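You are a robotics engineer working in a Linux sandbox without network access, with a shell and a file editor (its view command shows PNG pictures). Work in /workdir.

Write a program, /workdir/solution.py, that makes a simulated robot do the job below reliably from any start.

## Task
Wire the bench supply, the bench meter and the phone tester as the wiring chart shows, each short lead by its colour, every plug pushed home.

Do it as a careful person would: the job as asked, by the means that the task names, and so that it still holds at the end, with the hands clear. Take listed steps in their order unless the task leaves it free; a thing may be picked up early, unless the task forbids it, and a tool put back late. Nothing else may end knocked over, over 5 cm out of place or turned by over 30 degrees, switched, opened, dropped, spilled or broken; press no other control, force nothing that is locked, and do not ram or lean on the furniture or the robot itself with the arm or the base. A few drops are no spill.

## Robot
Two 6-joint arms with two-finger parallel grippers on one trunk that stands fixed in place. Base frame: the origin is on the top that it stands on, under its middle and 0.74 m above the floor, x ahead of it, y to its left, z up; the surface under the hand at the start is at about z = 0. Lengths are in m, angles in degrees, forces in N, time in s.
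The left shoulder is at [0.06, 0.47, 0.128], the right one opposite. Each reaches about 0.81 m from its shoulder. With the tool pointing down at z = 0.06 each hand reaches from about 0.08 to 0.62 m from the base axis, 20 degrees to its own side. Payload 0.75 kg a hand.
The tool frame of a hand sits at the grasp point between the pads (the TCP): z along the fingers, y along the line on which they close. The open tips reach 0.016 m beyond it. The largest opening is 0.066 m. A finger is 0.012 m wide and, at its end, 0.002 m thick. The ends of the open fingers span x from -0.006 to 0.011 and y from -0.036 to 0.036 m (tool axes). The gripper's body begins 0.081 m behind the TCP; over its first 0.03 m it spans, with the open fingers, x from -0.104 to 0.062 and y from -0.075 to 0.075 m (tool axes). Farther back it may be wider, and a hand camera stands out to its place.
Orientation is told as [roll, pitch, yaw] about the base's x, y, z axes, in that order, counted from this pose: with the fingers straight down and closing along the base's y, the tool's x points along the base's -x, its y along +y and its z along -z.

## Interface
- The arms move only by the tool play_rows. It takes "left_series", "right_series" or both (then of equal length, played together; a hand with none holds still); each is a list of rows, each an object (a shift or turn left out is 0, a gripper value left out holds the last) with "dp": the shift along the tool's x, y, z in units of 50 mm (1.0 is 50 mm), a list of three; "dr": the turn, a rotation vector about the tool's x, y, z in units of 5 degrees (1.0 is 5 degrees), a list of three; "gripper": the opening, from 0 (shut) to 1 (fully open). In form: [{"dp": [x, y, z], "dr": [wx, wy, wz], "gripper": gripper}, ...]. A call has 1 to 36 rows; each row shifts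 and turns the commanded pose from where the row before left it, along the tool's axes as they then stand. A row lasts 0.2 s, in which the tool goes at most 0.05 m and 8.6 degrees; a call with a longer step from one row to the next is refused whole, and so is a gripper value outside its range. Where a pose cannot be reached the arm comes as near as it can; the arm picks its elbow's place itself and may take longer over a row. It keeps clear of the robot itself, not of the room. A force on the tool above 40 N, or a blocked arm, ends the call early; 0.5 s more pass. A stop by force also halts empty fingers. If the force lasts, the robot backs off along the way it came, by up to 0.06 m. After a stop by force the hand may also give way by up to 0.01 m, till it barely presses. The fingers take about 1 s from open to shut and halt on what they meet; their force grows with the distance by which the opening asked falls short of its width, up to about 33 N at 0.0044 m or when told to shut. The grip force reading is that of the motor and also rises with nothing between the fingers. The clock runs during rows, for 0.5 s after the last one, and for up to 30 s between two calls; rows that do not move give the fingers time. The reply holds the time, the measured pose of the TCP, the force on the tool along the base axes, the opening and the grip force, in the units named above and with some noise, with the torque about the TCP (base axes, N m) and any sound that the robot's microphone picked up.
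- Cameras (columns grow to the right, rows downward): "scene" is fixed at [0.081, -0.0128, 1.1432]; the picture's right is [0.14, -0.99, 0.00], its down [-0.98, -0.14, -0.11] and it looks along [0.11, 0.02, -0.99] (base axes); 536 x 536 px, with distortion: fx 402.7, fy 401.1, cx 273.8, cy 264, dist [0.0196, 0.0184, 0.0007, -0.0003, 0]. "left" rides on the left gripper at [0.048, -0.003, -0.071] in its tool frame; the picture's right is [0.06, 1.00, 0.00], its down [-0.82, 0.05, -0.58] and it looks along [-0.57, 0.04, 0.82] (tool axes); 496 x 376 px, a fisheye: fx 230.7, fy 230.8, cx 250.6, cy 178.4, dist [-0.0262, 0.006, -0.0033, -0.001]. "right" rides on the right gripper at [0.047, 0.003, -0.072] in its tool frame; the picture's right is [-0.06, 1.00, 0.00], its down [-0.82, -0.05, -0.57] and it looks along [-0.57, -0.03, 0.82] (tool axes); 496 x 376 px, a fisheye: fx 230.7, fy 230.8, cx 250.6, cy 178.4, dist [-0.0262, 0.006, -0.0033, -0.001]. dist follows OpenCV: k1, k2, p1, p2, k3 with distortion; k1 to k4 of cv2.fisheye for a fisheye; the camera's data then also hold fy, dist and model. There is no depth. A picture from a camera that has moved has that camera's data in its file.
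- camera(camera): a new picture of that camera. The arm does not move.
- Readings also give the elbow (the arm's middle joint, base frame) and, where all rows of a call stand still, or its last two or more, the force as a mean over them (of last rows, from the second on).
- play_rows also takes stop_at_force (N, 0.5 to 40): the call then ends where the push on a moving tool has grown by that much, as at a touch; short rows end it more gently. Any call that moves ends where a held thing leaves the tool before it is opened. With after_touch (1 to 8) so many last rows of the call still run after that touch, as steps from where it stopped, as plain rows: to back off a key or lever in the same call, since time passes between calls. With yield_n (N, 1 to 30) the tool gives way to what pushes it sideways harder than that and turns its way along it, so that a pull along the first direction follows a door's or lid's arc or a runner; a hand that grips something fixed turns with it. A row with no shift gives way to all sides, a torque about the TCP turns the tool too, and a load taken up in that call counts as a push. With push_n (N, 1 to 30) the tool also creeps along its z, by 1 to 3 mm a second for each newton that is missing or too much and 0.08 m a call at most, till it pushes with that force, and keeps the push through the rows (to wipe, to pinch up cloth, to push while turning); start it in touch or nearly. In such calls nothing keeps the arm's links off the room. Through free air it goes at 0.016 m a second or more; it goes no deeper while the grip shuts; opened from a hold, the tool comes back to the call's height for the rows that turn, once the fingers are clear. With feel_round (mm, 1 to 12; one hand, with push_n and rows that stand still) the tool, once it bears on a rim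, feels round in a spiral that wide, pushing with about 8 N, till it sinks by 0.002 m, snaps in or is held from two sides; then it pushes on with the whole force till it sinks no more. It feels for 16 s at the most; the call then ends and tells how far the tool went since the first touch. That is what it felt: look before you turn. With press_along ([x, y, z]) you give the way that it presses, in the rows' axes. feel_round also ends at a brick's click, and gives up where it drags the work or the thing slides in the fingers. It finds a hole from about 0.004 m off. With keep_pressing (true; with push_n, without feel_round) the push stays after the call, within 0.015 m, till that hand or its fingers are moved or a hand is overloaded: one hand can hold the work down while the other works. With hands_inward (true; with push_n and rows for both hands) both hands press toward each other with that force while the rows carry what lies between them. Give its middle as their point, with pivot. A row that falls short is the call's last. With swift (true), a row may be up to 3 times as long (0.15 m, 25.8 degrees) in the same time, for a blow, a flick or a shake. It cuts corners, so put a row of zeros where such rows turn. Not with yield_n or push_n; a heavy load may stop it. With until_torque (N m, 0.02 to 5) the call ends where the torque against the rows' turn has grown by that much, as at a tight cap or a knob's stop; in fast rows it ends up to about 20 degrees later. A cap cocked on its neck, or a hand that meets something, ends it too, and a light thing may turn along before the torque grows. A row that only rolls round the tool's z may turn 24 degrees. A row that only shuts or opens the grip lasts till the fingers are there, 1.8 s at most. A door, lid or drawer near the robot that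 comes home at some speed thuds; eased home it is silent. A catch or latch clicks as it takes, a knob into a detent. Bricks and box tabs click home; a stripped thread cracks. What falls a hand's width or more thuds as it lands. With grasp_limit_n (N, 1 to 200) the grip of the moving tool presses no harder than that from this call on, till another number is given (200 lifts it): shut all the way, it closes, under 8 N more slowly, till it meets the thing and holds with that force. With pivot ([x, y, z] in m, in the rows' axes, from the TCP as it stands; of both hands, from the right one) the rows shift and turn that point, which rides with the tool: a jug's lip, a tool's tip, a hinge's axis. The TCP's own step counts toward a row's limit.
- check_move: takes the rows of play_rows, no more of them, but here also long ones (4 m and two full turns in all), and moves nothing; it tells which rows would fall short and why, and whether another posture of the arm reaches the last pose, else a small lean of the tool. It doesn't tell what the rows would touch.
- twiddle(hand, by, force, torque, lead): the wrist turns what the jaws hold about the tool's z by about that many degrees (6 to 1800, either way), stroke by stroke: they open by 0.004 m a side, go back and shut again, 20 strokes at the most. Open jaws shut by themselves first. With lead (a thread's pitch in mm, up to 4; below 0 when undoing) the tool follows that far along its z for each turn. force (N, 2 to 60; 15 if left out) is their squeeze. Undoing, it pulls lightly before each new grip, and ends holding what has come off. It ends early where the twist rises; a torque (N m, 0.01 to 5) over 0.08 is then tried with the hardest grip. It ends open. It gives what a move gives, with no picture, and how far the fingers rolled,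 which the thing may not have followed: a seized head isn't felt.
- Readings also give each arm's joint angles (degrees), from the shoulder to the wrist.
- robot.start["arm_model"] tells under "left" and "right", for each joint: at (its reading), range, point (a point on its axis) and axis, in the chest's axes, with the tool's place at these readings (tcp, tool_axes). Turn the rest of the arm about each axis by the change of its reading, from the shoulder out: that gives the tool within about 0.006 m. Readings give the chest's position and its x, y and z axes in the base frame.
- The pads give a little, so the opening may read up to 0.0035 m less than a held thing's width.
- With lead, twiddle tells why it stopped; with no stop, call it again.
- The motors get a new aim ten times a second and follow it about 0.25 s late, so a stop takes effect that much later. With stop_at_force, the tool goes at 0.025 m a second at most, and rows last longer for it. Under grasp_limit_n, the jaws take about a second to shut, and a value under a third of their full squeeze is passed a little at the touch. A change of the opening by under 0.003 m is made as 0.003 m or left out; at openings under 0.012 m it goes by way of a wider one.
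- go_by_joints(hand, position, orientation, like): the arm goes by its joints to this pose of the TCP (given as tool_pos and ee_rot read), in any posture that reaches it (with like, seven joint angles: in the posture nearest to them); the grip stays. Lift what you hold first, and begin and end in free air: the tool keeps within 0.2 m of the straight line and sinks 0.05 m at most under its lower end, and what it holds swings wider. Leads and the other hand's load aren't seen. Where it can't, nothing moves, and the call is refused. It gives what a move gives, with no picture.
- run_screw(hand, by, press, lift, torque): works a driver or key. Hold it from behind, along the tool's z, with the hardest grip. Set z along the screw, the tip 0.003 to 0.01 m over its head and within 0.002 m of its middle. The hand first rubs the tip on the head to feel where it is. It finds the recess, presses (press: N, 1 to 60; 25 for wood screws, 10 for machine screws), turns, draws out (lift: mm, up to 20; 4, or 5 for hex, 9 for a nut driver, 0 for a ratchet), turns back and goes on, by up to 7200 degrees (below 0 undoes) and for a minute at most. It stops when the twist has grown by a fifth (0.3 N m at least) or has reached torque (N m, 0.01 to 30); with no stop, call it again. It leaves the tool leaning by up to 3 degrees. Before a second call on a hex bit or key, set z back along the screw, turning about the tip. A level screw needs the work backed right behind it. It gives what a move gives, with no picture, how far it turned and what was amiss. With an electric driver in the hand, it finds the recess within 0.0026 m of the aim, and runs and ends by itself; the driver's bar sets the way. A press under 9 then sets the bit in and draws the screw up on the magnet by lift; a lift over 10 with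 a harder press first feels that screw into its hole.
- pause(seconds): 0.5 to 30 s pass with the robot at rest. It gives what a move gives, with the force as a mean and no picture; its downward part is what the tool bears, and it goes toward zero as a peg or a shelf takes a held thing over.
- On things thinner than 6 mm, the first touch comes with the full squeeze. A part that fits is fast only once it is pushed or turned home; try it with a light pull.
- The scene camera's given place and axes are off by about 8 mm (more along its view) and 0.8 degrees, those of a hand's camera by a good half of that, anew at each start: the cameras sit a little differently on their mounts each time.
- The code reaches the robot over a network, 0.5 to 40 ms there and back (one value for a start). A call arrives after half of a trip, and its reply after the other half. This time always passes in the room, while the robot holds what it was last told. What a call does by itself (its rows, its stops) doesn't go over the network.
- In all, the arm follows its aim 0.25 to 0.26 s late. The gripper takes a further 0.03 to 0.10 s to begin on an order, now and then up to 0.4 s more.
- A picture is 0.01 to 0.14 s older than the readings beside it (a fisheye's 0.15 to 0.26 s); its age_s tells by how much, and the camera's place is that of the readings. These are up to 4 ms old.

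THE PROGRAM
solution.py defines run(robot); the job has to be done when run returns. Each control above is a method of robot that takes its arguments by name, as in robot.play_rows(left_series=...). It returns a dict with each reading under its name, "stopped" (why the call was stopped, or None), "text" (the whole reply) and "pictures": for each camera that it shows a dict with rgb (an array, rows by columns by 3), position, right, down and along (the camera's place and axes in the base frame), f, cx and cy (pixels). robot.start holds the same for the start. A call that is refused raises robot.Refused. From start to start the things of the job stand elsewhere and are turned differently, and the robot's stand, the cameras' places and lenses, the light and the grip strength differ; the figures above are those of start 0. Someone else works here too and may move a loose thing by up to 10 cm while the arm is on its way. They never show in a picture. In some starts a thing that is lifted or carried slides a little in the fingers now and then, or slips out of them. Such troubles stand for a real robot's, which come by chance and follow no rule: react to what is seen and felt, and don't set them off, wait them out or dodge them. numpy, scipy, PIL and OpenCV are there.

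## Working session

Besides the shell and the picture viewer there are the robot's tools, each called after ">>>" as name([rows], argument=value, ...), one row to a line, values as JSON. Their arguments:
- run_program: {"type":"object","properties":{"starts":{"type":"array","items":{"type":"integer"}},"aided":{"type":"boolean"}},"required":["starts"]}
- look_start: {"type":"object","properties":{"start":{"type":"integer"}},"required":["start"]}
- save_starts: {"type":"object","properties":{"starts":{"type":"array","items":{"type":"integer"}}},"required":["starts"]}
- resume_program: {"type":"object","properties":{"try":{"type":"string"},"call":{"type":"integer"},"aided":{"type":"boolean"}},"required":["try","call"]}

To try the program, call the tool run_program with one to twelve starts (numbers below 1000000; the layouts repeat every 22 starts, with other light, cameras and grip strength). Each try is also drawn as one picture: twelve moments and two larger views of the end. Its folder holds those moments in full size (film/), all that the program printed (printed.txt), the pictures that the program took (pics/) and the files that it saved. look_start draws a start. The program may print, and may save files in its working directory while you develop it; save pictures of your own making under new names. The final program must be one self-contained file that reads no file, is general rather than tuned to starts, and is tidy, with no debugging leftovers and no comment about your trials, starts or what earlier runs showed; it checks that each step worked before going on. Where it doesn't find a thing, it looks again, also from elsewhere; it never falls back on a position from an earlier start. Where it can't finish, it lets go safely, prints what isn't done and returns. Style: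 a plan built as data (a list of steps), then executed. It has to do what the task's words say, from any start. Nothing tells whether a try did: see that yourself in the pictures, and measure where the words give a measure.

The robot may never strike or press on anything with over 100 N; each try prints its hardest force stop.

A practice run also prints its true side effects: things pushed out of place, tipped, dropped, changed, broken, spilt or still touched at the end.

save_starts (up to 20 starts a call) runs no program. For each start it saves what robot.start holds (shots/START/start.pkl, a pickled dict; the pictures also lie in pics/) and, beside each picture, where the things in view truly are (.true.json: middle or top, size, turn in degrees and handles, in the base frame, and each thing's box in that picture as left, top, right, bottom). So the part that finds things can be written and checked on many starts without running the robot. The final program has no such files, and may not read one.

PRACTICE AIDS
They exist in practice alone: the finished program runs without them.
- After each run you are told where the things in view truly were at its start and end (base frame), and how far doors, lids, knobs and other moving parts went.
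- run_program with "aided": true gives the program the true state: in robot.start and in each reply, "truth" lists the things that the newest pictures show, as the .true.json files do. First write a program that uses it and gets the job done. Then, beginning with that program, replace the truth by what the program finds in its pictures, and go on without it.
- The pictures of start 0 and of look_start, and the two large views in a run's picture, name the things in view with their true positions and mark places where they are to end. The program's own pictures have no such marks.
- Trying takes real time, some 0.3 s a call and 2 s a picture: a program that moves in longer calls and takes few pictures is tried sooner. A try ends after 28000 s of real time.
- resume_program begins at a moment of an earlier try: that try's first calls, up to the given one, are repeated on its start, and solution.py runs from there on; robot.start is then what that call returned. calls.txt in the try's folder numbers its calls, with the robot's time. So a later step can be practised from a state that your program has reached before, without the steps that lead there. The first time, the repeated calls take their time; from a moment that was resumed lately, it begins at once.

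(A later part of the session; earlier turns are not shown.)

```bash
cd /workdir && sed -n '520,$p' src/d_job.py; cat src/dev.py; cat ed.py
```

```text
        if abs(slide[0]) > 2.5 * MM or abs(slide[4]) > 5.5 * DEG:
            raise Trouble(f"the {colour} plug has slid in the fingers")
        return view

    # -------- plugging in

    def pin_at(self, frame, depth):
        """The tool's pose that has the held plug in line with this socket frame, its pin so deep inside."""
        return frame @ Pose(p=(depth - PIN) * X) @ self.held.inverse()

    def pin_tip(self, frame):
        return (frame.inverse() @ self.arm.pose @ self.held)(PIN * X)

    def sight(self, frame):
        """With the plug before a socket, see both; gives the socket's frame."""
        view = self.view_held()
        pixel = ring_pixel(view, frame, 0.4, plug_solids(view.tool @ self.held))
        if pixel is None:
            raise Trouble("the socket is not where it was")
        point = view.on_plane(pixel, frame.p, Z)
        dbg("ring", (frame.inverse()(point) / MM).round(1))
        return Pose(frame.R, point)

    def enter(self, socket):
        """Bring the held plug to this socket and set its pin into the hole."""
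        frame = self.socket_frame(socket)
        self.travel(self.pin_at(frame, -0.03).shifted(Z * (CARRY_HEIGHT - SOCKET_HEIGHT)), speed=0.08)
        self.arm.move(self.pin_at(frame, -0.018), speed=0.05)
        for aside, up in [(0, 0), (0, 0.8), (0, -0.8), (0.9, 0), (-0.9, 0), (0, 1.7), (0, -1.7), (0, 2.6), (0, -2.6)]:
            frame = self.sight(frame)
            aim, tip = frame @ Pose(p=(0, aside * MM, (up + 0.2) * MM)), self.held(PIN * X)
            if not self.fits(frame):
                raise Trouble("the plug lies badly in the fingers")
            self.arm.move(self.pin_at(aim, -2.5 * MM), speed=0.025)
            for _ in range(2):
                self.arm.settle(self.pin_at(aim, -1.5 * MM), tip, (0.9, 0.35, 0.35), 8)
                dbg("settled", (self.pin_tip(frame) / MM).round(1))
                self.arm.settle(self.pin_at(aim, 2 * MM), tip, (1.2, 0.4, 0.4), 5)
                dbg("touch", (self.pin_tip(frame) / MM).round(1))
                if self.feel_in(frame):
                    return
            self.arm.move(self.pin_at(frame, -0.014), speed=0.04)
        raise Trouble("the pin does not find the hole")

    def feel_in(self, frame):
        """Press the pin on, harder only while it is deeper than the flat of the socket allows; tells if it went in."""
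        for force, wiggle, needed in [(3, 0, -9), (6, 0, 1.6), (8, 2, 1.9), (10, 3, 2.1), (12, 3, 9)]:
            self.arm.press(self.arm.pose, self.held(PIN * X), frame.R[:, 0] * force, wiggle * DEG)
            depth = self.pin_tip(frame)[0] / MM
            dbg("try", force, (self.pin_tip(frame) / MM).round(1))
            if depth > 2.5 + 0.04 * force:
                return True
            if depth < needed:
                return False

    def fits(self, frame):
        """Whether the fingers stay off the instrument's front when the held plug is home."""
        points = (frame.inverse() @ self.pin_at(frame, PIN))(hand_points(self.arm.width))
        return points[points[:, 2] < CASE[2] - SOCKET_HEIGHT, 0].max() < -1 * MM

    def push_home(self, socket):
        """Push straight, ever harder and at last with a wiggle, till the plug snaps in; the case may slide to its rail."""
        line = levelled(self.arm.pose @ self.held, self.arm.pose(self.held(PIN * X))[2])
        force, stalls, strained = 5.0, 0, 0
        self.plugged.add(socket)
        for _ in range(70):
            before = self.arm.pose(self.held.p)
            wiggle = min(1.5 + 0.5 * stalls, 3) * DEG if force > 13 and stalls else 0
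            self.arm.press(line @ self.held.inverse(), self.held(PIN / 2 * X), line.R[:, 0] * force, wiggle)
            plug = self.arm.pose @ self.held
            way = Pose().way_to(line.inverse() @ plug)
            dbg("push", round(force, 1), round(wiggle / DEG, 1), mmdeg(Pose().way_to(self.socket_frame(socket).inverse() @ plug)), (self.arm.force @ line.R).round(), self.arm.heard)
            line = line @ flat_pose(way[0], 0.4 * way[1], 0.8 * (way[5] - np.clip(way[5], -0.5 * DEG, 0.3 * DEG)))
            advance = (plug.p - before) @ line.R[:, 0]
            stalls = stalls + 1 if advance < 0.5 * MM and force > 11 else 0
            strained += force > 19
            if "snap" in self.arm.heard or stalls > 10 or strained > 8:
                break
            spare = 0.5 * (32.5 - np.linalg.norm(self.arm.force))
            force = np.clip(force + np.clip(min(2 - advance / MM, spare), -1.5, 2), 4, 26)
        self.arm.press(line @ self.held.inverse(), self.held.p, line.R[:, 0] * force)
        plug = self.arm.pose @ self.held
        self.fronts[socket[0]] = levelled(plug, SOCKET_HEIGHT) @ Pose(p=-socket_point(*socket))
        self.let_go()

    def regrip(self, colour, plug):
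        """Take hold of a plug that sits partly in its socket."""
        point = plug(-15 * MM * X)
        self.grasp(hand_over(point, heading(plug), point[2] - 5.5 * MM), 20 * MM)
        self.hold(colour, plug)

    def let_go(self):
        """Stop pressing, open the fingers a little and lift them clear."""
        self.arm.press(self.arm.pose, GRIP_POINT, np.zeros(3))
        self.arm.grip(max(self.arm.width, 20 * MM))
        self.held = None
        pose = self.arm.pose
        self.arm.move(pose.shifted(Z * max(0.005, 0.085 - pose.p[2]) + pose.R[:, 0] * [0.006, 0.006, 0]), speed=0.05)

    def recover(self):
        """Lay down what is held, unless it sits in a socket, and free the hand."""
        if self.held is not None:
            tips = [self.pin_tip(self.socket_frame(socket)) for socket in self.plugged]
            if not any(tip[0] > 6 * MM and abs(tip[1]) < 0.03 and abs(tip[2]) < 5 * MM for tip in tips):
                self.lay_down()
        self.let_go()

    def lay_down(self):
        pose = self.arm.pose
        nearest = min(front.p[0] for front in self.fronts.values())
        pose = pose.shifted(X * min(0, nearest - 0.1 - pose.p[0]))
        lowest = pose(np.vstack([self.held(PLUG_PARTS[0]), self.held(PIN * X), LOWEST_TIP]))[:, 2].min()
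        self.arm.move(pose, pose.shifted(Z * (2.5 * MM - lowest)), speed=0.05)
        self.last_seen[self.held_colour].append(pose @ self.held)

    def connect(self, socket):
        """See to it that a plug of the right colour sits home in this socket."""
        for _ in range(4):
            plug = self.plug_in_socket(self.locate(socket[0]), socket)
            if plug is None:
                self.fetch(socket)
                self.enter(socket)
            elif self.socket_frame(socket).inverse()(plug.p)[0] < -HOME_GAP:
                self.regrip(COLOUR_AT[socket], plug)
            else:
                return
            self.push_home(socket)
        raise Trouble("the plug does not go home")

    def withdraw(self):
        self.travel(self.rest, FULL_OPENING)


# ---------------------------------------------------------------- the plan

# A step with no goal only makes the later ones easier.
Step = collections.namedtuple("Step", "goal action arguments tries")


def wiring_plan(job):
    """Sort the leads apart, plug in each one's end towards which it travels and then the other, and check all."""
    def plug_in(socket):
        return Step(f"{COLOUR_AT[socket]} plug home in {' '.join(socket)}", job.connect, (socket,), 6)

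    waiting = list(WIRING_CHART)[1:]
    right = min(waiting, key=lambda colour: job.lies_at(colour)[1])
    left, far_left = (colour for colour in waiting if colour != right)
    plan = [Step(None, job.set_aside, place, 3) for place in [(far_left, 1, 0.055), (left, 1, 0), (right, -1, 0)]]
    for colour, sockets in WIRING_CHART.items():
        lies_at = job.lies_at(colour)[1]
        plan += map(plug_in, sorted(sockets, key=lambda socket: -abs(job.socket_frame(socket).p[1] - lies_at)))
    return plan + [plug_in(socket) for socket in sorted(COLOUR_AT)]


def execute(job, plan, faults):
    """Do the steps in turn; gives the goals that were not reached in the end, with the reasons."""
    failed = {}
    for step in plan:
        for _ in range(step.tries):
            try:
                dbg("==", step.goal or step.arguments)
                step.action(*step.arguments)
                failed.pop(step.goal, None)
                break
            except faults as trouble:
                dbg("TROUBLE", trouble)
                failed[step.goal] = trouble
                for way_out in (job.recover, job.let_go):
                    with contextlib.suppress(*faults):
                        way_out()
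                        break
    failed.pop(None, None)
    return failed


def run(robot):
    job, faults = Job(robot), (Trouble, robot.Refused)
    failed = execute(job, [Step("finding the instruments, and so all wiring", job.survey, (), 3)], faults)
    if not failed:
        execute(job, [Step(None, job.find_leads, (), 2)], faults)
        failed = execute(job, wiring_plan(job), faults)
    failed.update(execute(job, [Step("hand clear", job.withdraw, (), 3)], faults))
    for goal, trouble in failed.items():
        print(f"Not done: {goal} ({trouble}).")
    if not failed:
        print("All four leads are wired as the chart shows, with every plug home.")

# ---- dev
import pickle, time, traceback
np.set_printoptions(suppress=True,linewidth=200)
LOG=[]
class Rec:
    def __init__(s,robot): s._r=robot; s.start=robot.start; s.Refused=robot.Refused; LOG.append(dict(name='start',r=robot.start)); s.truth=robot.start.get('truth')
    def __getattr__(s,n):
        def f(**k):
            if len(LOG)>MAXCALLS: raise RuntimeError('too many calls')
            r=getattr(s._r,n)(**k); LOG.append(dict(name=n,k=k,r=r))
            if n=='camera' and k['camera']=='right': s.truth=r.get('truth')
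            if r.get('heard') not in (None,'snap'): dbg('HEARD',r['heard'])
            return r
        return f
MAXCALLS=1700
def tag(**k): LOG[-1].update(k)
def save(): pickle.dump(LOG,open('log.pkl','wb'))
_OUT=[];REC=[]
def dbg(*a):
    if a[0]=='==' and REC: REC[0].camera(camera='scene'); tag(step=str(a[1]))
    if not _OUT: _OUT.append(open('out.txt','w'))
    print(len(LOG)-1,' '.join(' '.join(str(x) for x in a).replace('np.float64','').replace('array','').split()).replace('[ ','[').replace(' ]',']'),file=_OUT[0],flush=True)
def dbg_cal(j): tag(cal=(j.arm.offset,j.eye.given_mount.way_to(j.eye.mount),{n:(*f.p[:2],heading(f)) for n,f in j.fronts.items()}),plugged=set(j.plugged))
def mmdeg(w): return (w/np.repeat([MM,DEG],3)).round(1)
def dbg_front(j,name):
    f=j.fronts[name]; dbg_cal(j); t=[u for u in j.arm.robot.truth or [] if name in u['name']]
    dbg('front',name,(f(X*.0553)[:2]/MM).round(1),round(heading(f)/DEG,1),*([('true',t[0]['centre'][:2],t[0]['yaw']+90)] if t else []))
def dbg_plug(j,c,p):
    tag(plug=(c,p.R,p.p)); m=p(-.0105*X); t=[u for u in j.arm.robot.truth or [] if u['name']==c+' test plug']
    if not t: return ''
    u=min(t,key=lambda u:np.linalg.norm(m-u['centre'])); return 'err',((m-u['centre'])/MM).round(1),round(heading(p)/DEG-u['yaw']-90),round(np.arcsin(p.R[2,0])/DEG+90-u.get('tilt',90))
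_run=run
def run(robot):
    t=time.time()
    try: REC.append(Rec(robot)); _run(REC[0])
    except Exception: dbg(traceback.format_exc())
    dbg('END real s',round(time.time()-t),'cpu',round(time.process_time())); save()
import sys
def sub(f,a,b,n=1):
    p='/workdir/src/'+f; s=open(p).read()
    assert s.count(a)==n,(f,a,s.count(a))
    open(p,'w').write(s.replace(a,b))
def between(f,a,b,new):
    p='/workdir/src/'+f; s=open(p).read(); i=s.index(a); j=s.index(b,i) if b else len(s)
    open(p,'w').write(s[:i]+new+s[j:])
```

```bash
cd /workdir && cat src/b_eye.py src/c_plug.py
```

```text
# ---------------------------------------------------------------- pictures

def ramp(value, start, end):
    return np.clip((value - start) / (end - start), 0, 1)


class View:
    """A picture of the hand's fisheye camera, with the arm's state when it was taken."""

    def __init__(self, picture, q, width):
        self.rgb = picture["rgb"].astype(np.float32)
        self.log = np.log(cv2.GaussianBlur(self.rgb, (0, 0), 0.7) + 6)
        self.focal = np.array([picture["f"], picture["fy"]])
        self.centre = np.array([picture["cx"], picture["cy"]])
        self.lens = np.r_[np.array(picture["dist"])[::-1], 1]
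        self.q, self.width = q, width
        self.tool = self.pose = None

    def pixels(self, points):
        local = (np.asarray(points) - self.pose.p) @ self.pose.R
        radius = np.hypot(local[..., :1], local[..., 1:2]) + 1e-12
        angle = np.arctan2(radius, local[..., 2:])
        bent = angle * np.polyval(self.lens, np.minimum(angle, 1.4) ** 2)
        return self.centre + self.focal * local[..., :2] * bent / radius

    def rays(self, pixels):
        flat = (np.asarray(pixels, float) - self.centre) / self.focal
        angle = bent = np.linalg.norm(flat, axis=-1, keepdims=True)
        for _ in range(8):
            angle = bent / np.polyval(self.lens, angle ** 2)
        return np.concatenate([unit(flat) * np.sin(angle), np.cos(angle)], -1) @ self.pose.R.T

    def on_plane(self, pixel, point, normal):
        ray = self.rays(pixel)
        return self.pose.p + ray * ((point - self.pose.p) @ normal) / (ray @ normal)

    def likeness(self, colour, sharpen=0.0):
        """From 0 to 1, how much each pixel has this colour; sharpening brings out thin wires."""
        log = self.log + sharpen * (self.log - cv2.GaussianBlur(self.log, (0, 0), 3))
        r, g, b = np.moveaxis(log, 2, 0)
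        if colour == "red":
            return ramp(r - g, 0.4, 0.7) * ramp(g - b, 0.6, 0.4)
        if colour == "yellow":
            return ramp(g - b, 0.5, 0.8) * ramp(r - g, 0.6, 0.4)
        if colour == "blue":
            return ramp(b - r, 0.35, 0.6) * ramp(b - g, 0.1, 0.25)
        if colour == "green":
            return ramp(g - r, 0.15, 0.35) * ramp(g - b, 0.0, 0.15)
        bright = log.max(2)
        around = cv2.morphologyEx(cv2.blur(bright, (5, 5)), cv2.MORPH_CLOSE, np.ones((61, 61), np.uint8))
        return ramp(around - bright, 0.5, 0.85) * ramp(np.ptp(log, axis=2), 0.65, 0.45)

    def covered(self, solids):
        """Mask of the pixels on which these convex solids, given by their corners, lie."""
        mask = np.zeros(self.rgb.shape[:2], np.uint8)
        for corners in solids:
            points = np.vstack([corners, (corners[:, None] + corners[None]).reshape(-1, 3) / 2])
            cv2.fillConvexPoly(mask, cv2.convexHull(self.pixels(points).round().astype(np.int32)), 1)
        return mask > 0

    def blind(self):
        """Mask of the fingers and of the dark border round the fisheye's circle."""
        rows, columns = np.indices(self.rgb.shape[:2])
        border = np.hypot(columns - self.centre[0], rows - self.centre[1]) > 1.03 * self.focal[0]
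        return border | self.covered([self.tool(part) for part in finger_parts(self.width)])

    def passed_over(self, solids=()):
        return ndimage.binary_dilation(self.blind() | self.covered(solids), iterations=3)


def sample(image, pixels, smooth=cv2.INTER_LINEAR):
    pixels = np.asarray(pixels, np.float32)
    return cv2.remap(image, pixels[..., 0], pixels[..., 1], smooth)


def finger_parts(width):
    """Convex pieces of both fingers, in tool axes."""
    pieces = ([(16, -3, 9, 0, 2.5), (-38, -23, 19, 6, 27)],
              [(-38, -23, 19, 6, 27), (-44, -25, 26, 6.5, 28)],
              [(-44, -25, 26, 6.5, 28), (-58, -30, 26, 7.5, 30)])
    return [np.array([(x * MM, side * (width / 2 + y * MM), z * MM)
                      for z, front, rear, inner, outer in piece for x in (front, rear) for y in (inner, outer)])
            for side in (-1, 1) for piece in pieces]


def fingertip_pixels(views):
    """The corners of the open fingertips in tool axes, and where the pictures show them."""
    view, zoom, found = views[-1], 4, []
    bright = np.percentile([v.rgb.max(2) for v in views], 70, axis=0).astype(np.float32)
    for side in (-1, 1):
        corner = np.array([8.2, side * 33.3, 15.5]) * MM
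        guess = view.pixels(view.tool(corner))
        left, top = guess.astype(int) - 32
        patch = cv2.resize(bright[top:top + 64, left:left + 64], None, fx=zoom, fy=zoom, interpolation=cv2.INTER_CUBIC)
        labels, count = ndimage.label(patch < np.percentile(patch, [5, 75]).mean())
        if count:
            rows, columns = np.nonzero(labels == np.bincount(labels[labels > 0]).argmax())
            points = (np.c_[columns, rows] + 0.5) / zoom - 0.5 + [left, top]
            reach = points @ unit(view.pixels(view.tool(corner + np.array([1.5, -side, 0]) * MM)) - guess)
            tip = points[reach > reach.max() - 0.4].mean(0)
            if np.abs(tip - guess).max() < 28:
                found.append((corner, tip))
    return found


# ---------------------------------------------------------------- instruments
# An instrument's frame lies at the foot of its front's middle: x into the case, y left, z up.

SOCKETS = {
    "meter": {"A": (20 * MM, "red"), "COM": (-20 * MM, "black")},
    "supply": {"+": (35 * MM, "red"), "-": (0.0, "black"), "ID": (-35 * MM, "blue")},
    "tester": {"+": (35 * MM, "red"), "-": (0.0, "black"), "ID": (-35 * MM, "blue")},
}
SOCKET_HEIGHT = 31.5 * MM
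CASE = np.array([110, 116, 80]) * MM
HEIGHTS = {"meter": 80 * MM, "supply": 80 * MM, "tester": 93 * MM}
CASE_CORNERS = np.array([(x, y, z) for x in (0, 1) for y in (-0.5, 0.5) for z in (0, 1)]) * CASE


def flat_pose(x, y, yaw, z=0.0):
    return Pose(turn(Z * yaw), (x, y, z))


def heading(pose):
    return np.arctan2(pose.R[1, 0], pose.R[0, 0])


def socket_point(instrument, label):
    return np.array([0, SOCKETS[instrument][label][0], SOCKET_HEIGHT])


def circle(angles):
    return np.stack([0 * angles, np.cos(angles), np.sin(angles)], -1)


def find_instruments(view):
    """Rough frames of the instruments whose rows of socket rings this view shows from above."""
    cell = 1.5 * MM
    xs = view.pose.p[0] + np.arange(0.07, 0.32, cell)
    ys = view.pose.p[1] + np.arange(-0.25, 0.25, cell)
    grid = np.stack(np.broadcast_arrays(xs[:, None], ys[None], SOCKET_HEIGHT), -1)
    image = np.dstack([view.likeness(c) for c in ("red", "blue", "yellow", "green")]
                      + [view.log[..., 0], view.log.max(2), ~view.blind()]).astype(np.float32)
    red, blue, yellow, green, redness, bright, free = range(7)
    # Only the upper part of a ring counts, since a plug hides the rest.
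    ways = circle(np.linspace(-20, 200, 8) * DEG)
    inner, outer = (np.array([sample(image, view.pixels(grid + way * radius)) for way in ways])
                    for radius in (5.7 * MM, 11.8 * MM))
    seen = inner[..., free] * outer[..., free] * (1 - outer[..., :green].max(-1))
    darker = ramp(outer[..., bright] - inner[..., bright], 0.1, 0.45) * (1 - inner[..., :yellow].max(-1))
    rings = {"red": np.maximum(inner[..., red], inner[..., yellow]), "blue": inner[..., blue],
             "black": np.maximum(darker, inner[..., yellow])}
    is_green = outer[..., green].mean(0)
    is_light = ramp(outer[..., bright].mean(0) - inner[..., redness].mean(0), -0.3, -0.1)
    fronts = {"tester": is_green, "supply": (1 - is_green) * is_light, "meter": (1 - is_green) * (1 - is_light)}
    found = {}
    for name, sockets in SOCKETS.items():
        maps = [(offset, (rings[colour] * seen).mean(0) * (ramp(fronts[name], 0.2, 0.6) if colour == "red" else 1))
                for offset, colour in sockets.values()]
        best = 0.6
        for yaw in np.arange(-32, 33, 2) * DEG:
            across = np.array([-np.sin(yaw), np.cos(yaw)]) / cell
            score = np.prod([ndimage.shift(ring, -offset * across, order=1) for offset, ring in maps], 0)
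            score = cv2.GaussianBlur(score ** (1 / len(maps)), (0, 0), 0.6)
            i, j = np.unravel_index(score.argmax(), score.shape)
            if score[i, j] > best:
                best, found[name] = score[i, j], flat_pose(xs[i], ys[j], yaw)
    return found


def ring_pixel(view, socket, share=0.7, solids=()):
    """The pixel of the middle of the ring near this socket frame, if that share of its rim is seen."""
    step, count = 0.25 * MM, 48
    ways = circle(np.arange(count) * 2 * np.pi / count)
    radii = 4 * MM + step * np.arange(37)
    terms, rays = np.c_[np.ones(count), ways[:, 1:]], np.arange(count)
    hidden, centre = (view.blind() | view.covered(solids)).astype(np.float32), socket.p
    for _ in range(4):
        pixels = view.pixels(centre + (ways[:, None] * radii[:, None]) @ socket.R.T)
        profiles = sample(view.rgb, pixels, cv2.INTER_CUBIC)
        free = sample(hidden, pixels)[:, 10:25].max(1) < 0.5
        if free.mean() < share:
            return None
        rim = np.median(profiles[free, 10:27], 0)
        misfit = np.stack([((profiles[:, k:k + 17] - rim) ** 2).mean((1, 2)) for k in range(21)], 1)
        k = misfit[:, 1:-1].argmin(1) + 1
        before, at, after = misfit[rays, k - 1], misfit[rays, k], misfit[rays, k + 1]
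        shifts = step * (k - 10 + np.clip(0.5 * (before - after) / np.maximum(before - 2 * at + after, 1e-9), -1, 1))
        weights = good = free * (at < 0.5 * rim.var(0).mean()) * 1.0
        for _ in range(3):
            fit = np.linalg.lstsq(terms * weights[:, None], shifts * weights, rcond=None)[0]
            left = np.abs(shifts - terms @ fit)
            weights = good / (1 + (left / (0.4 * MM)) ** 2)
        centre = centre + socket.R[:, 1:] @ fit[1:]
    return view.pixels(centre) if (good * (left < 0.7 * MM)).mean() >= share else None


class Eye:
    """The hand camera. It learns its mount and the arm's joint offsets from the socket rings."""

    def __init__(self, robot, arm):
        self.robot, self.arm = robot, arm
        picture = robot.start["pictures"][arm.side]
        axes = turn(turn_vector(np.stack([picture[name] for name in ("right", "down", "along")], 1)))
        self.mount = self.given_mount = arm.read_pose.inverse() @ Pose(axes, picture["position"])

    def place(self, view):
        view.tool = self.arm.chain(view.q + self.arm.offset)[0]
        view.pose = view.tool @ self.mount
        return view

    def look(self):
        picture = self.robot.camera(camera=self.arm.side)["pictures"][self.arm.side]
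        return self.place(View(picture, self.arm.q, self.arm.width))

    def calibrate(self, views, sightings, fronts):
        """Fit joint offsets, mount and instrument frames together; gives the frames and the misfit in pixels."""
        names, tips = list(fronts), fingertip_pixels(views)
        spread = np.r_[np.array([0.4, 0.5, 0.5, 1.5, 1.5, 3]) * DEG, [4 * MM] * 3, [0.8 * DEG] * 3]

        def misfit(x):
            self.arm.offset, self.mount = x[:6], self.given_mount.moved(x[6:12])
            frames = {name: flat_pose(*place) for name, place in zip(names, x[12:].reshape(-1, 3))}
            for view in views:
                self.place(view)
            rings = [view.pixels(frames[name](socket_point(name, label))) - pixel
                     for view, name, label, pixel in sightings]
            fingers = [views[0].pixels(views[0].tool(corner)) - pixel for corner, pixel in tips]
            return np.r_[np.ravel(rings) / 0.3, np.ravel(fingers) / 0.6, x[:12] / spread], frames, rings

        x = np.r_[self.arm.offset, self.given_mount.way_to(self.mount),
                  np.ravel([(*fronts[name].p[:2], heading(fronts[name])) for name in names])]
        x = least_squares(lambda x: misfit(x)[0], x, loss="soft_l1", f_scale=1.5, x_scale=0.01, max_nfev=40).x
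        _, frames, rings = misfit(x)
        return frames, np.median(np.linalg.norm(rings, axis=1))


def ring_sightings(view, fronts):
    found = [(view, name, label, ring_pixel(view, front @ Pose(p=socket_point(name, label))))
             for name, front in fronts.items() for label in SOCKETS[name]]
    return [sighting for sighting in found if sighting[3] is not None]


# ---------------------------------------------------------------- plugs
# A plug's frame lies in the middle of its body's front: x along the pin, z up through a flat.

PIN, BODY, FLAT, WIRE = 16 * MM, 29 * MM, 5.5 * MM, 1.7 * MM
COLOURS = ("red", "black", "blue", "yellow")
WIRE_LENGTH, WIRE_STEP = 0.34, 4 * MM
MID_BODY = Pose(p=-BODY / 2 * X)


def turned_part(sides, *profile):
    """Corners of a part with so many sides, from (x, half width across the flats) in mm."""
    rim = circle((np.arange(sides) + 0.5) * 2 * np.pi / sides) / np.cos(np.pi / sides)
    return np.vstack([(x * X + half * rim) * MM for x, half in profile])


# The eight-sided body, the sleeve behind it and the first stretch of wire.
PLUG_PARTS = [turned_part(8, (0, 5.5), (-26, 5.5), (-29.1, 4.5)), turned_part(16, (-29, 3.1), (-36.6, 2.9)),
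              turned_part(8, (-37, 1.7), (-45, 1.7))]


def outline(view, plug):
    """Points of the plug (in its own frame) on its outline in this view, and the outward normals there."""
    parts = PLUG_PARTS
    pixels = [view.pixels(plug(part)).astype(np.float32) for part in parts]
    hulls = [cv2.convexHull(p, returnPoints=False)[:, 0] for p in pixels]
    points, normals = [], []
    for k in (0, 1):
        others = [pixels[i][hulls[i]] for i in range(3) if i != k]
        for a, b in zip(hulls[k], np.roll(hulls[k], -1)):
            edge = pixels[k][b] - pixels[k][a]
            count = int(np.linalg.norm(edge) / 2) + 1
            for share in (np.arange(count) + 0.5) / count:
                pixel = (pixels[k][a] + edge * share).tolist()
                if all(cv2.pointPolygonTest(other, pixel, True) < -1.2 for other in others):
                    points.append(parts[k][a] + (parts[k][b] - parts[k][a]) * share)
                    normals.append(unit(np.array([edge[1], -edge[0]])))
    return np.reshape(points, (-1, 3)), np.reshape(normals, (-1, 2))


def find_edges(view, likeness, pixels, normals, reach):
    """Where along these normals the plug's colour ends, and how clearly (0 to 1)."""
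    steps = np.arange(-reach - 3, reach + 3.1, 0.5)
    line = pixels[:, None] + normals[:, None] * steps[:, None]
    colours, like = sample(view.rgb, line, cv2.INTER_CUBIC), sample(likeness, line)
    slope = np.linalg.norm(ndimage.gaussian_filter1d(colours, 1.2, axis=1, order=1), axis=2)
    ending = like[:, :-10] * (1 - like[:, 10:])
    score = slope[:, 5:-5] * ending * np.exp(-0.5 * (steps[5:-5] / reach) ** 2)
    rows, k = np.arange(len(pixels))[:, None], score.argmax(1)[:, None]
    clear = ending[rows, k][:, 0]
    k = k + 3 + slope[rows, k + np.arange(3, 8)].argmax(1)[:, None]
    near = k + np.arange(-3, 4)
    weights = np.maximum(slope[rows, near] - 0.6 * slope[rows, k], 1e-9)
    return pixels + normals * ((steps[near] * weights).sum(1) / weights.sum(1))[:, None], clear


def fit_plug(views, colour, plug, expected, spread, reaches=(5, 3, 2), behind=0.0):
    """Fit the plug's outline, from so far behind its front, in these views; gives its pose and the share that fits.

    `spread` tells how far it may lie from `expected`: shifts along and turns about its axes, at mid-body.
    A seventh unknown is the number of pixels by which blur swells the outline.
    """
    likenesses = [view.likeness(colour) for view in views]
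    way = np.r_[Pose().way_to((expected @ MID_BODY).inverse() @ plug @ MID_BODY), 0]
    spread, share = np.r_[spread, 0.15], 0.0

    def pose_at(way):
        return expected @ MID_BODY @ Pose().moved(way[:6]) @ MID_BODY.inverse()

    for reach in reaches:
        edges = []
        for view, likeness in zip(views, likenesses):
            points, normals = outline(view, plug)
            points, normals = points[points[:, 0] <= -behind], normals[points[:, 0] <= -behind]
            if len(points) < 8:
                return plug, 0.0
            edges.append((view, points, normals, *find_edges(view, likeness, view.pixels(plug(points)), normals, reach)))
        clear = np.concatenate([edge[-1] for edge in edges]) > 0.3

        def gaps(way):
            pose = pose_at(way)
            return way[6] + np.concatenate([((view.pixels(pose(points)) - found) * normals).sum(1)
                                            for view, points, normals, found, _ in edges])

        for _ in range(4):
            gap = gaps(way)
            weight = clear / 0.8 / np.sqrt(1 + (gap / (0.25 * reach)) ** 2)
            slopes = np.stack([(gaps(way + 1e-5 * e) - gap) / 1e-5 for e in np.eye(7)], 1)
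            system = np.vstack([slopes * weight[:, None], np.diag(1 / spread)])
            way = way - np.linalg.lstsq(system, np.r_[gap * weight, way / spread], rcond=None)[0]
        plug, share = pose_at(way), np.mean(clear & (np.abs(gaps(way)) < 0.9))
    return plug, share


def spread_of(x, y, z, roll, pitch, yaw):
    return np.array([x * MM, y * MM, z * MM, roll * DEG, pitch * DEG, yaw * DEG])


def mid_body(plug):
    return plug(MID_BODY.p)


def find_plugs(view, colour, solids, least=0.5):
    """Plugs of this colour that lie on the bench in this view, best first; `solids` are passed over."""
    half = 0.06 + 0.6 * view.pose.p[2]
    xs, ys = (centre + np.arange(-half, half, MM) for centre in view.tool.p[:2])
    grid = np.stack(np.broadcast_arrays(xs[:, None], ys[None], FLAT), -1)
    top = sample(clutter(view, [colour], solids), view.pixels(grid))
    i, j = np.mgrid[-36:37, -36:37]
    best, yaws = np.zeros_like(top), np.zeros_like(top)
    for yaw in np.arange(-180, 180, 10) * DEG:
        ahead, aside = i * np.cos(yaw) + j * np.sin(yaw), np.abs(j * np.cos(yaw) - i * np.sin(yaw))
        zones = [(0.8, (np.abs(ahead) < 13.5) & (aside < 5)), (0.2, (np.abs(ahead + 25) < 9) & (aside < 2)),
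                 (-0.6, (np.abs(ahead) < 18) & (np.abs(aside - 10) < 2)), (-0.3, (np.abs(ahead - 22) < 4) & (aside < 6))]
        score = cv2.filter2D(top, -1, sum(weight * zone / zone.sum() for weight, zone in zones).astype(np.float32))
        yaws[score > best] = yaw
        best = np.maximum(best, score)
    plugs = []
    for _ in range(6):
        i, j = np.unravel_index(best.argmax(), best.shape)
        if best[i, j] < least:
            break
        fits = []
        for yaw in (yaws[i, j], yaws[i, j] + np.pi):
            guess = flat_pose(xs[i], ys[j], yaw, FLAT) @ MID_BODY.inverse()
            fits.append(fit_plug([view], colour, guess, guess, spread_of(5, 5, 0.5, 1, 1, 10)))
        plug, share = fits[1] if fits[1][1] > fits[0][1] + 0.08 else fits[0]
        if share > least:
            plugs.append((share + best[i, j], plug))
        best[np.hypot(xs[:, None] - xs[i], ys[None] - ys[j]) < 14 * MM] = 0
    return distinct(plug for _, plug in sorted(plugs, key=lambda entry: -entry[0]))


def distinct(plugs):
    """These plugs without those that lie on the body or sleeve of an earlier one."""
    kept = []
    for plug in plugs:
        apart = [np.abs(other.inverse()(mid_body(plug)) + 0.6 * BODY * X) for other in kept]
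        if all(along > BODY or aside > 1.6 * FLAT for along, aside, _ in apart):
            kept.append(plug)
    return kept


def plug_solids(plug):
    return [plug(part) for part in PLUG_PARTS]


def clutter(view, colours, solids=(), sharpen=0.0):
    """From 0 to 1, how much each pixel outside these solids looks like a lead of these colours."""
    likeness = np.max([view.likeness(colour, sharpen) for colour in colours], 0)
    return (likeness * ~view.passed_over(solids)).astype(np.float32)


def trace_wire(view, colour, plug, count):
    """Frames along the wire behind this plug, x towards the plug, followed also where something hides it."""
    own = clutter(view, [colour], sharpen=1)
    hidden = cv2.dilate(clutter(view, set(COLOURS) - {colour}, sharpen=1), None)
    likely = np.max([ramp(cv2.GaussianBlur(own, (0, 0), 0.6), 0, 0.85), 0.72 * hidden, 0.76 * view.passed_over()], 0)
    prices, bends = 1.5 * (1 - likely.astype(np.float32)), np.r_[-100, -60, -24:25:6, 60, 100] * DEG
    bend_prices = np.where(np.abs(bends) < 30 * DEG, 1.2 * bends ** 2, 4.5)
    paths = np.array([[(*plug(np.array([-38, aside, 0]) * MM)[:2], heading(plug))] for aside in range(-4, 5)])
    costs = 0.1 * np.abs(np.arange(-4, 5))
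    for _ in range(count):
        x, y, yaw = paths[:, -1].T[..., None]
        yaw = yaw + bends
        ends = np.stack([x - WIRE_STEP * np.cos(yaw), y - WIRE_STEP * np.sin(yaw), yaw], -1)
        price = np.mean([sample(prices, view.pixels((share * ends + (1 - share) * paths[:, -1:]) * [1, 1, 0] + WIRE * Z))
                         for share in (0.5, 1)], 0)
        retraced = (np.linalg.norm(ends[:, :, None, :2] - paths[:, None, :-2, :2], axis=3) < WIRE_STEP).any(2)
        costs, ends = np.ravel(costs[:, None] + price + 2 * retraced + bend_prices), ends.reshape(-1, 3)
        order = costs.argsort()
        cells = (ends[order] / [1.5 * MM, 1.5 * MM, 12 * DEG]).round() @ [1e8, 1e4, 1]
        kept = order[np.sort(np.unique(cells, return_index=True)[1])[:400]]
        paths, costs = np.concatenate([paths[kept // len(bends)], ends[kept, None]], 1), costs[kept]
    frames = [flat_pose(*place, WIRE) for place in paths[0]]
    shown = np.flatnonzero(sample(own, view.pixels([[frame.p for frame in frames]]))[0] > 0.4)
    return frames[:shown[-1] + 1] if len(shown) > 2 else []


def crossings(view, colour, wire, colours):
    """The numbers of this wire's frames over which a lead of these colours lies."""
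    if not wire or not colours:
        return []
    pixels = view.pixels([frame(lattice(np.arange(4), [-1, 0, 1], [0]) * MM) for frame in wire])
    own, over = (sample(clutter(view, some, sharpen=1), pixels).reshape(len(wire), 4, 3).max(2)
                 for some in ([colour], colours))
    return np.flatnonzero(((own < 0.35) & (over > 0.5)).any(1)).tolist()
```

```bash
cd /workdir && cat sm.py && grep -n "push " runs/014_start8/out.txt | awk 'NR%4==0' | head -60
```

```text
import sys,glob,re,os
for d in sorted(glob.glob(f'/workdir/runs/{int(sys.argv[1]):03d}_*'),key=lambda d:int(d.split('start')[1])):
    if len(sys.argv)>2 and d.split('start')[1] not in sys.argv[2:]: continue
    if not os.path.exists(d+'/out.txt'): print(d,'no out'); continue
    T=open(d+'/out.txt').read().splitlines()
    c=lambda w:sum(1 for l in T if re.match(r'\d+ '+w,l))
    print(d.split('/')[-1],T[-1],'| snaps',sum('snap' in l for l in T),'sights',c('ring'),'pushes',c('push'),'grasps',c('grasp'),'pulls',c('pull'),'searches',c('search'))
    cur='';n=0;last=None
    for l in T:
        if ' == ' in l: cur=l.split(' == ')[1].replace('plug home in ','')
        if 'TROUBLE' in l or 'Traceback' in l or 'HEARD' in l:
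            key=l.split(' ',1)[1][:40]
            if key==last: print('    ..',l.split()[0],end='') if n<14 else None; n+=0.5; continue
            last=key; n+=1
            if n<14: print('\n   ',cur,':',l[:130] if 'Trace' not in l else l[-200:],end='')
    print()
64:240 push 6.7 0.0 [-6.9 -0.5 0.2 -0.3 0.1 1.5] [-15. -14. -1.]
68:244 push 11.8 0.0 [-4.4 0.1 0.4 -0.1 0.2 1.7] [-17. -7. 0.]
72:248 push 11.0 0.0 [8.9 -0.6 0.4 0.1 -0.1 1.2] [-20. -14. -2.]
76:252 push 17.0 2.0 [13.9 -0.5 0.5 -0.1 0.1 1.3] [-22. -8. -2.] snap
96:299 push 6.4 0.0 [-6.2 -0.3 -0.3 0.1 0.3 1.1] [-18. -12. 2.]
100:303 push 11.7 0.0 [-3.2 1.2 -0.1 -0.1 0.4 0.9] [-22. -11. -0.]
121:350 push 5.0 0.0 [-8.9 -0.4 0.5 -0. 0.1 -0.1] [-11. -10. -1.]
125:354 push 7.9 0.0 [-6.3 -0.3 0.5 -0.1 0.3 -0.1] [-16. -8. 2.]
145:402 push 5.0 0.0 [-7.9 -0.3 0.2 0.2 0.3 0.2] [-11. -5. -1.]
149:406 push 8.0 0.0 [-3.2 -0.2 0.5 0. 0.4 -0.1] [-19. -6. 3.]
189:523 push 5.5 0.0 [-8.7 -0. 0.2 -0.2 0.5 -1.1] [-20. -6. 7.]
193:527 push 12.0 0.0 [-8.4 -0. -0.1 -0. 0.7 -1.4] [-29. -8. 6.]
197:531 push 14.2 2.0 [-7. -0.2 -0.2 -0.3 0.8 -1.1] [-32. -8. 7.]
201:535 push 14.9 3.0 [-5.5 -0.3 0. -0.4 0.6 -1.2] [-27. -5. 7.]
205:539 push 14.2 2.0 [-4.5 -0.3 -0.2 -0.3 0.8 -1.3] [-32. -8. 6.]
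209:543 push 14.2 2.5 [-2.6 -0.2 0.1 -0.5 0.7 -0.9] [-29. -7. 5.]
213:547 push 12.5 0.0 [-2. -0.3 0. -0.3 0.9 -1.2] [-31. -7. 11.]
217:551 push 11.3 0.0 [-1.9 -0.2 -0. -0.3 0.8 -1.3] [-28. -6. 12.]
221:555 push 11.3 0.0 [-1.7 -0.2 -0.1 -0.3 0.8 -1.4] [-31. -8. 12.]
225:559 push 10.0 0.0 [-1.7 -0.5 -0.1 -0.3 0.9 -1.3] [-27. -5. 12.]
229:563 push 10.5 0.0 [-1.5 -0.4 -0.3 -0.4 0.9 -1.2] [-28. -6. 13.]
233:567 push 11.2 0.0 [-1.4 -0.4 -0.3 -0.4 0.9 -1.3] [-31. -7. 10.]
237:571 push 10.8 0.0 [-1.3 -0.4 -0.3 -0.4 0.9 -1.3] [-30. -6. 13.]
241:575 push 10.2 0.0 [-1.3 -0.5 -0.3 -0.3 0.9 -1.5] [-27. -5. 16.]
245:579 push 10.2 0.0 [-1. -0.4 -0.4 -0.4 0.9 -1.4] [-27. -5. 13.]
249:583 push 10.5 0.0 [-1.1 0. -0.3 -0.3 0.9 -1.4] [-31. -7. 13.]
253:587 push 10.6 0.0 [-1.1 -0. -0.3 -0.4 0.9 -1.4] [-30. -8. 11.]
260:614 push 5.0 0.0 [-5. 0.4 -0.7 -0.2 0.2 -2.4] [-24. -9. 8.]
264:618 push 9.6 0.0 [-4.6 0.3 -0.8 -0.4 0.8 -2.7] [-29. -8. 8.]
268:622 push 10.7 0.0 [-4.4 0.4 -1. -0.4 1.1 -2.6] [-32. -9. 8.]
272:626 push 10.9 0.0 [-4.1 0.5 -1.3 -0.4 1.1 -2.7] [-29. -6. 10.]
276:630 push 11.5 0.0 [-4. 0.4 -1.4 -0.4 1.2 -2.7] [-31. -8. 7.]
280:634 push 11.3 0.0 [-4. 0.5 -1.4 -0.5 1.3 -2.7] [-30. -8. 8.]
284:638 push 11.1 0.0 [-3.9 0.4 -1.5 -0.6 1.4 -2.7] [-28. -7. 8.]
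291:660 push 6.9 0.0 [-5.2 -0. -0.6 -0.4 0.5 -2.5] [-26. -9. 5.]
295:664 push 9.5 0.0 [-4.9 -0. -0.7 -0.6 0.9 -2.7] [-32. -9. 7.]
299:668 push 8.1 0.0 [-4.7 0.1 -1. -0.6 1. -3.] [-27. -8. 12.]
303:672 push 9.0 0.0 [-4.7 0.2 -0.9 -0.7 1.1 -2.8] [-31. -8. 8.]
307:676 push 9.2 0.0 [-4.6 0.3 -1.1 -0.6 1.2 -2.9] [-29. -8. 11.]
311:680 push 10.3 0.0 [-4.5 0.2 -1.2 -0.6 1.2 -2.8] [-29. -6. 10.]
315:684 push 10.6 0.0 [-4.2 0.1 -1.4 -0.6 1.3 -2.8] [-29. -7. 11.]
319:688 push 10.8 0.0 [-4. 0. -1.5 -0.6 1.3 -2.8] [-30. -6. 12.]
323:692 push 10.2 0.0 [-3.9 -0. -1.6 -0.5 1.2 -2.9] [-29. -8. 12.]
327:696 push 11.6 0.0 [-3.9 0. -1.6 -0.5 1.2 -2.9] [-33. -9. 9.]
331:700 push 11.2 0.0 [-3.9 -0. -1.7 -0.6 1.3 -2.8] [-29. -7. 10.]
335:704 push 11.1 0.0 [-3.8 -0. -1.7 -0.7 1.4 -2.7] [-28. -7. 10.]
339:708 push 11.6 0.0 [-3.6 -0. -1.6 -0.6 1.2 -2.9] [-29. -7. 13.]
343:712 push 9.6 0.0 [-3.6 0.1 -1.6 -0.7 1.3 -2.8] [-24. -7. 10.]
373:797 push 5.0 0.0 [-7.2 0.5 0.7 -0.1 0.7 -1.2] [-7. -3. 4.]
377:801 push 8.9 0.0 [-6.2 0.4 -0.3 -0.3 0.8 -1.1] [-21. -10. 6.]
381:805 push 14.4 2.5 [-3.6 0.3 -0.3 -0.6 0.7 -1.4] [-26. -14. 2.]
402:869 push 5.8 0.0 [-7.2 0.5 0.5 -0.2 1.2 -0.8] [-23. -8. 12.]
406:873 push 10.6 0.0 [-6. 0.1 -0.3 -0.4 0.9 -1.5] [-28. -13. 9.]
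410:877 push 10.9 0.0 [-4.7 0.1 -0.5 -0.5 0.9 -1.3] [-26. -9. 7.]
414:881 push 13.6 0.0 [-1.2 -0. -0.8 -0.6 0.9 -1.5] [-32. -14. 4.]
418:885 push 11.7 0.0 [2.7 0.2 -0.7 -0.6 0.7 -0.9] [-28. -10. 5.]
422:889 push 8.5 0.0 [2.8 1.4 -0.5 -0.5 0.8 -1.1] [-31. -12. 9.]
426:893 push 6.7 0.0 [2.7 1.9 -0.6 -0.5 0.9 -1.3] [-32. -14. 8.]
430:897 push 6.7 0.0 [2.8 2.5 -0.6 -0.5 0.8 -1.5] [-28. -12. 9.]
434:901 push 7.8 0.0 [2.6 2.8 -0.7 -0.5 0.9 -1.6] [-32. -13. 10.]
```

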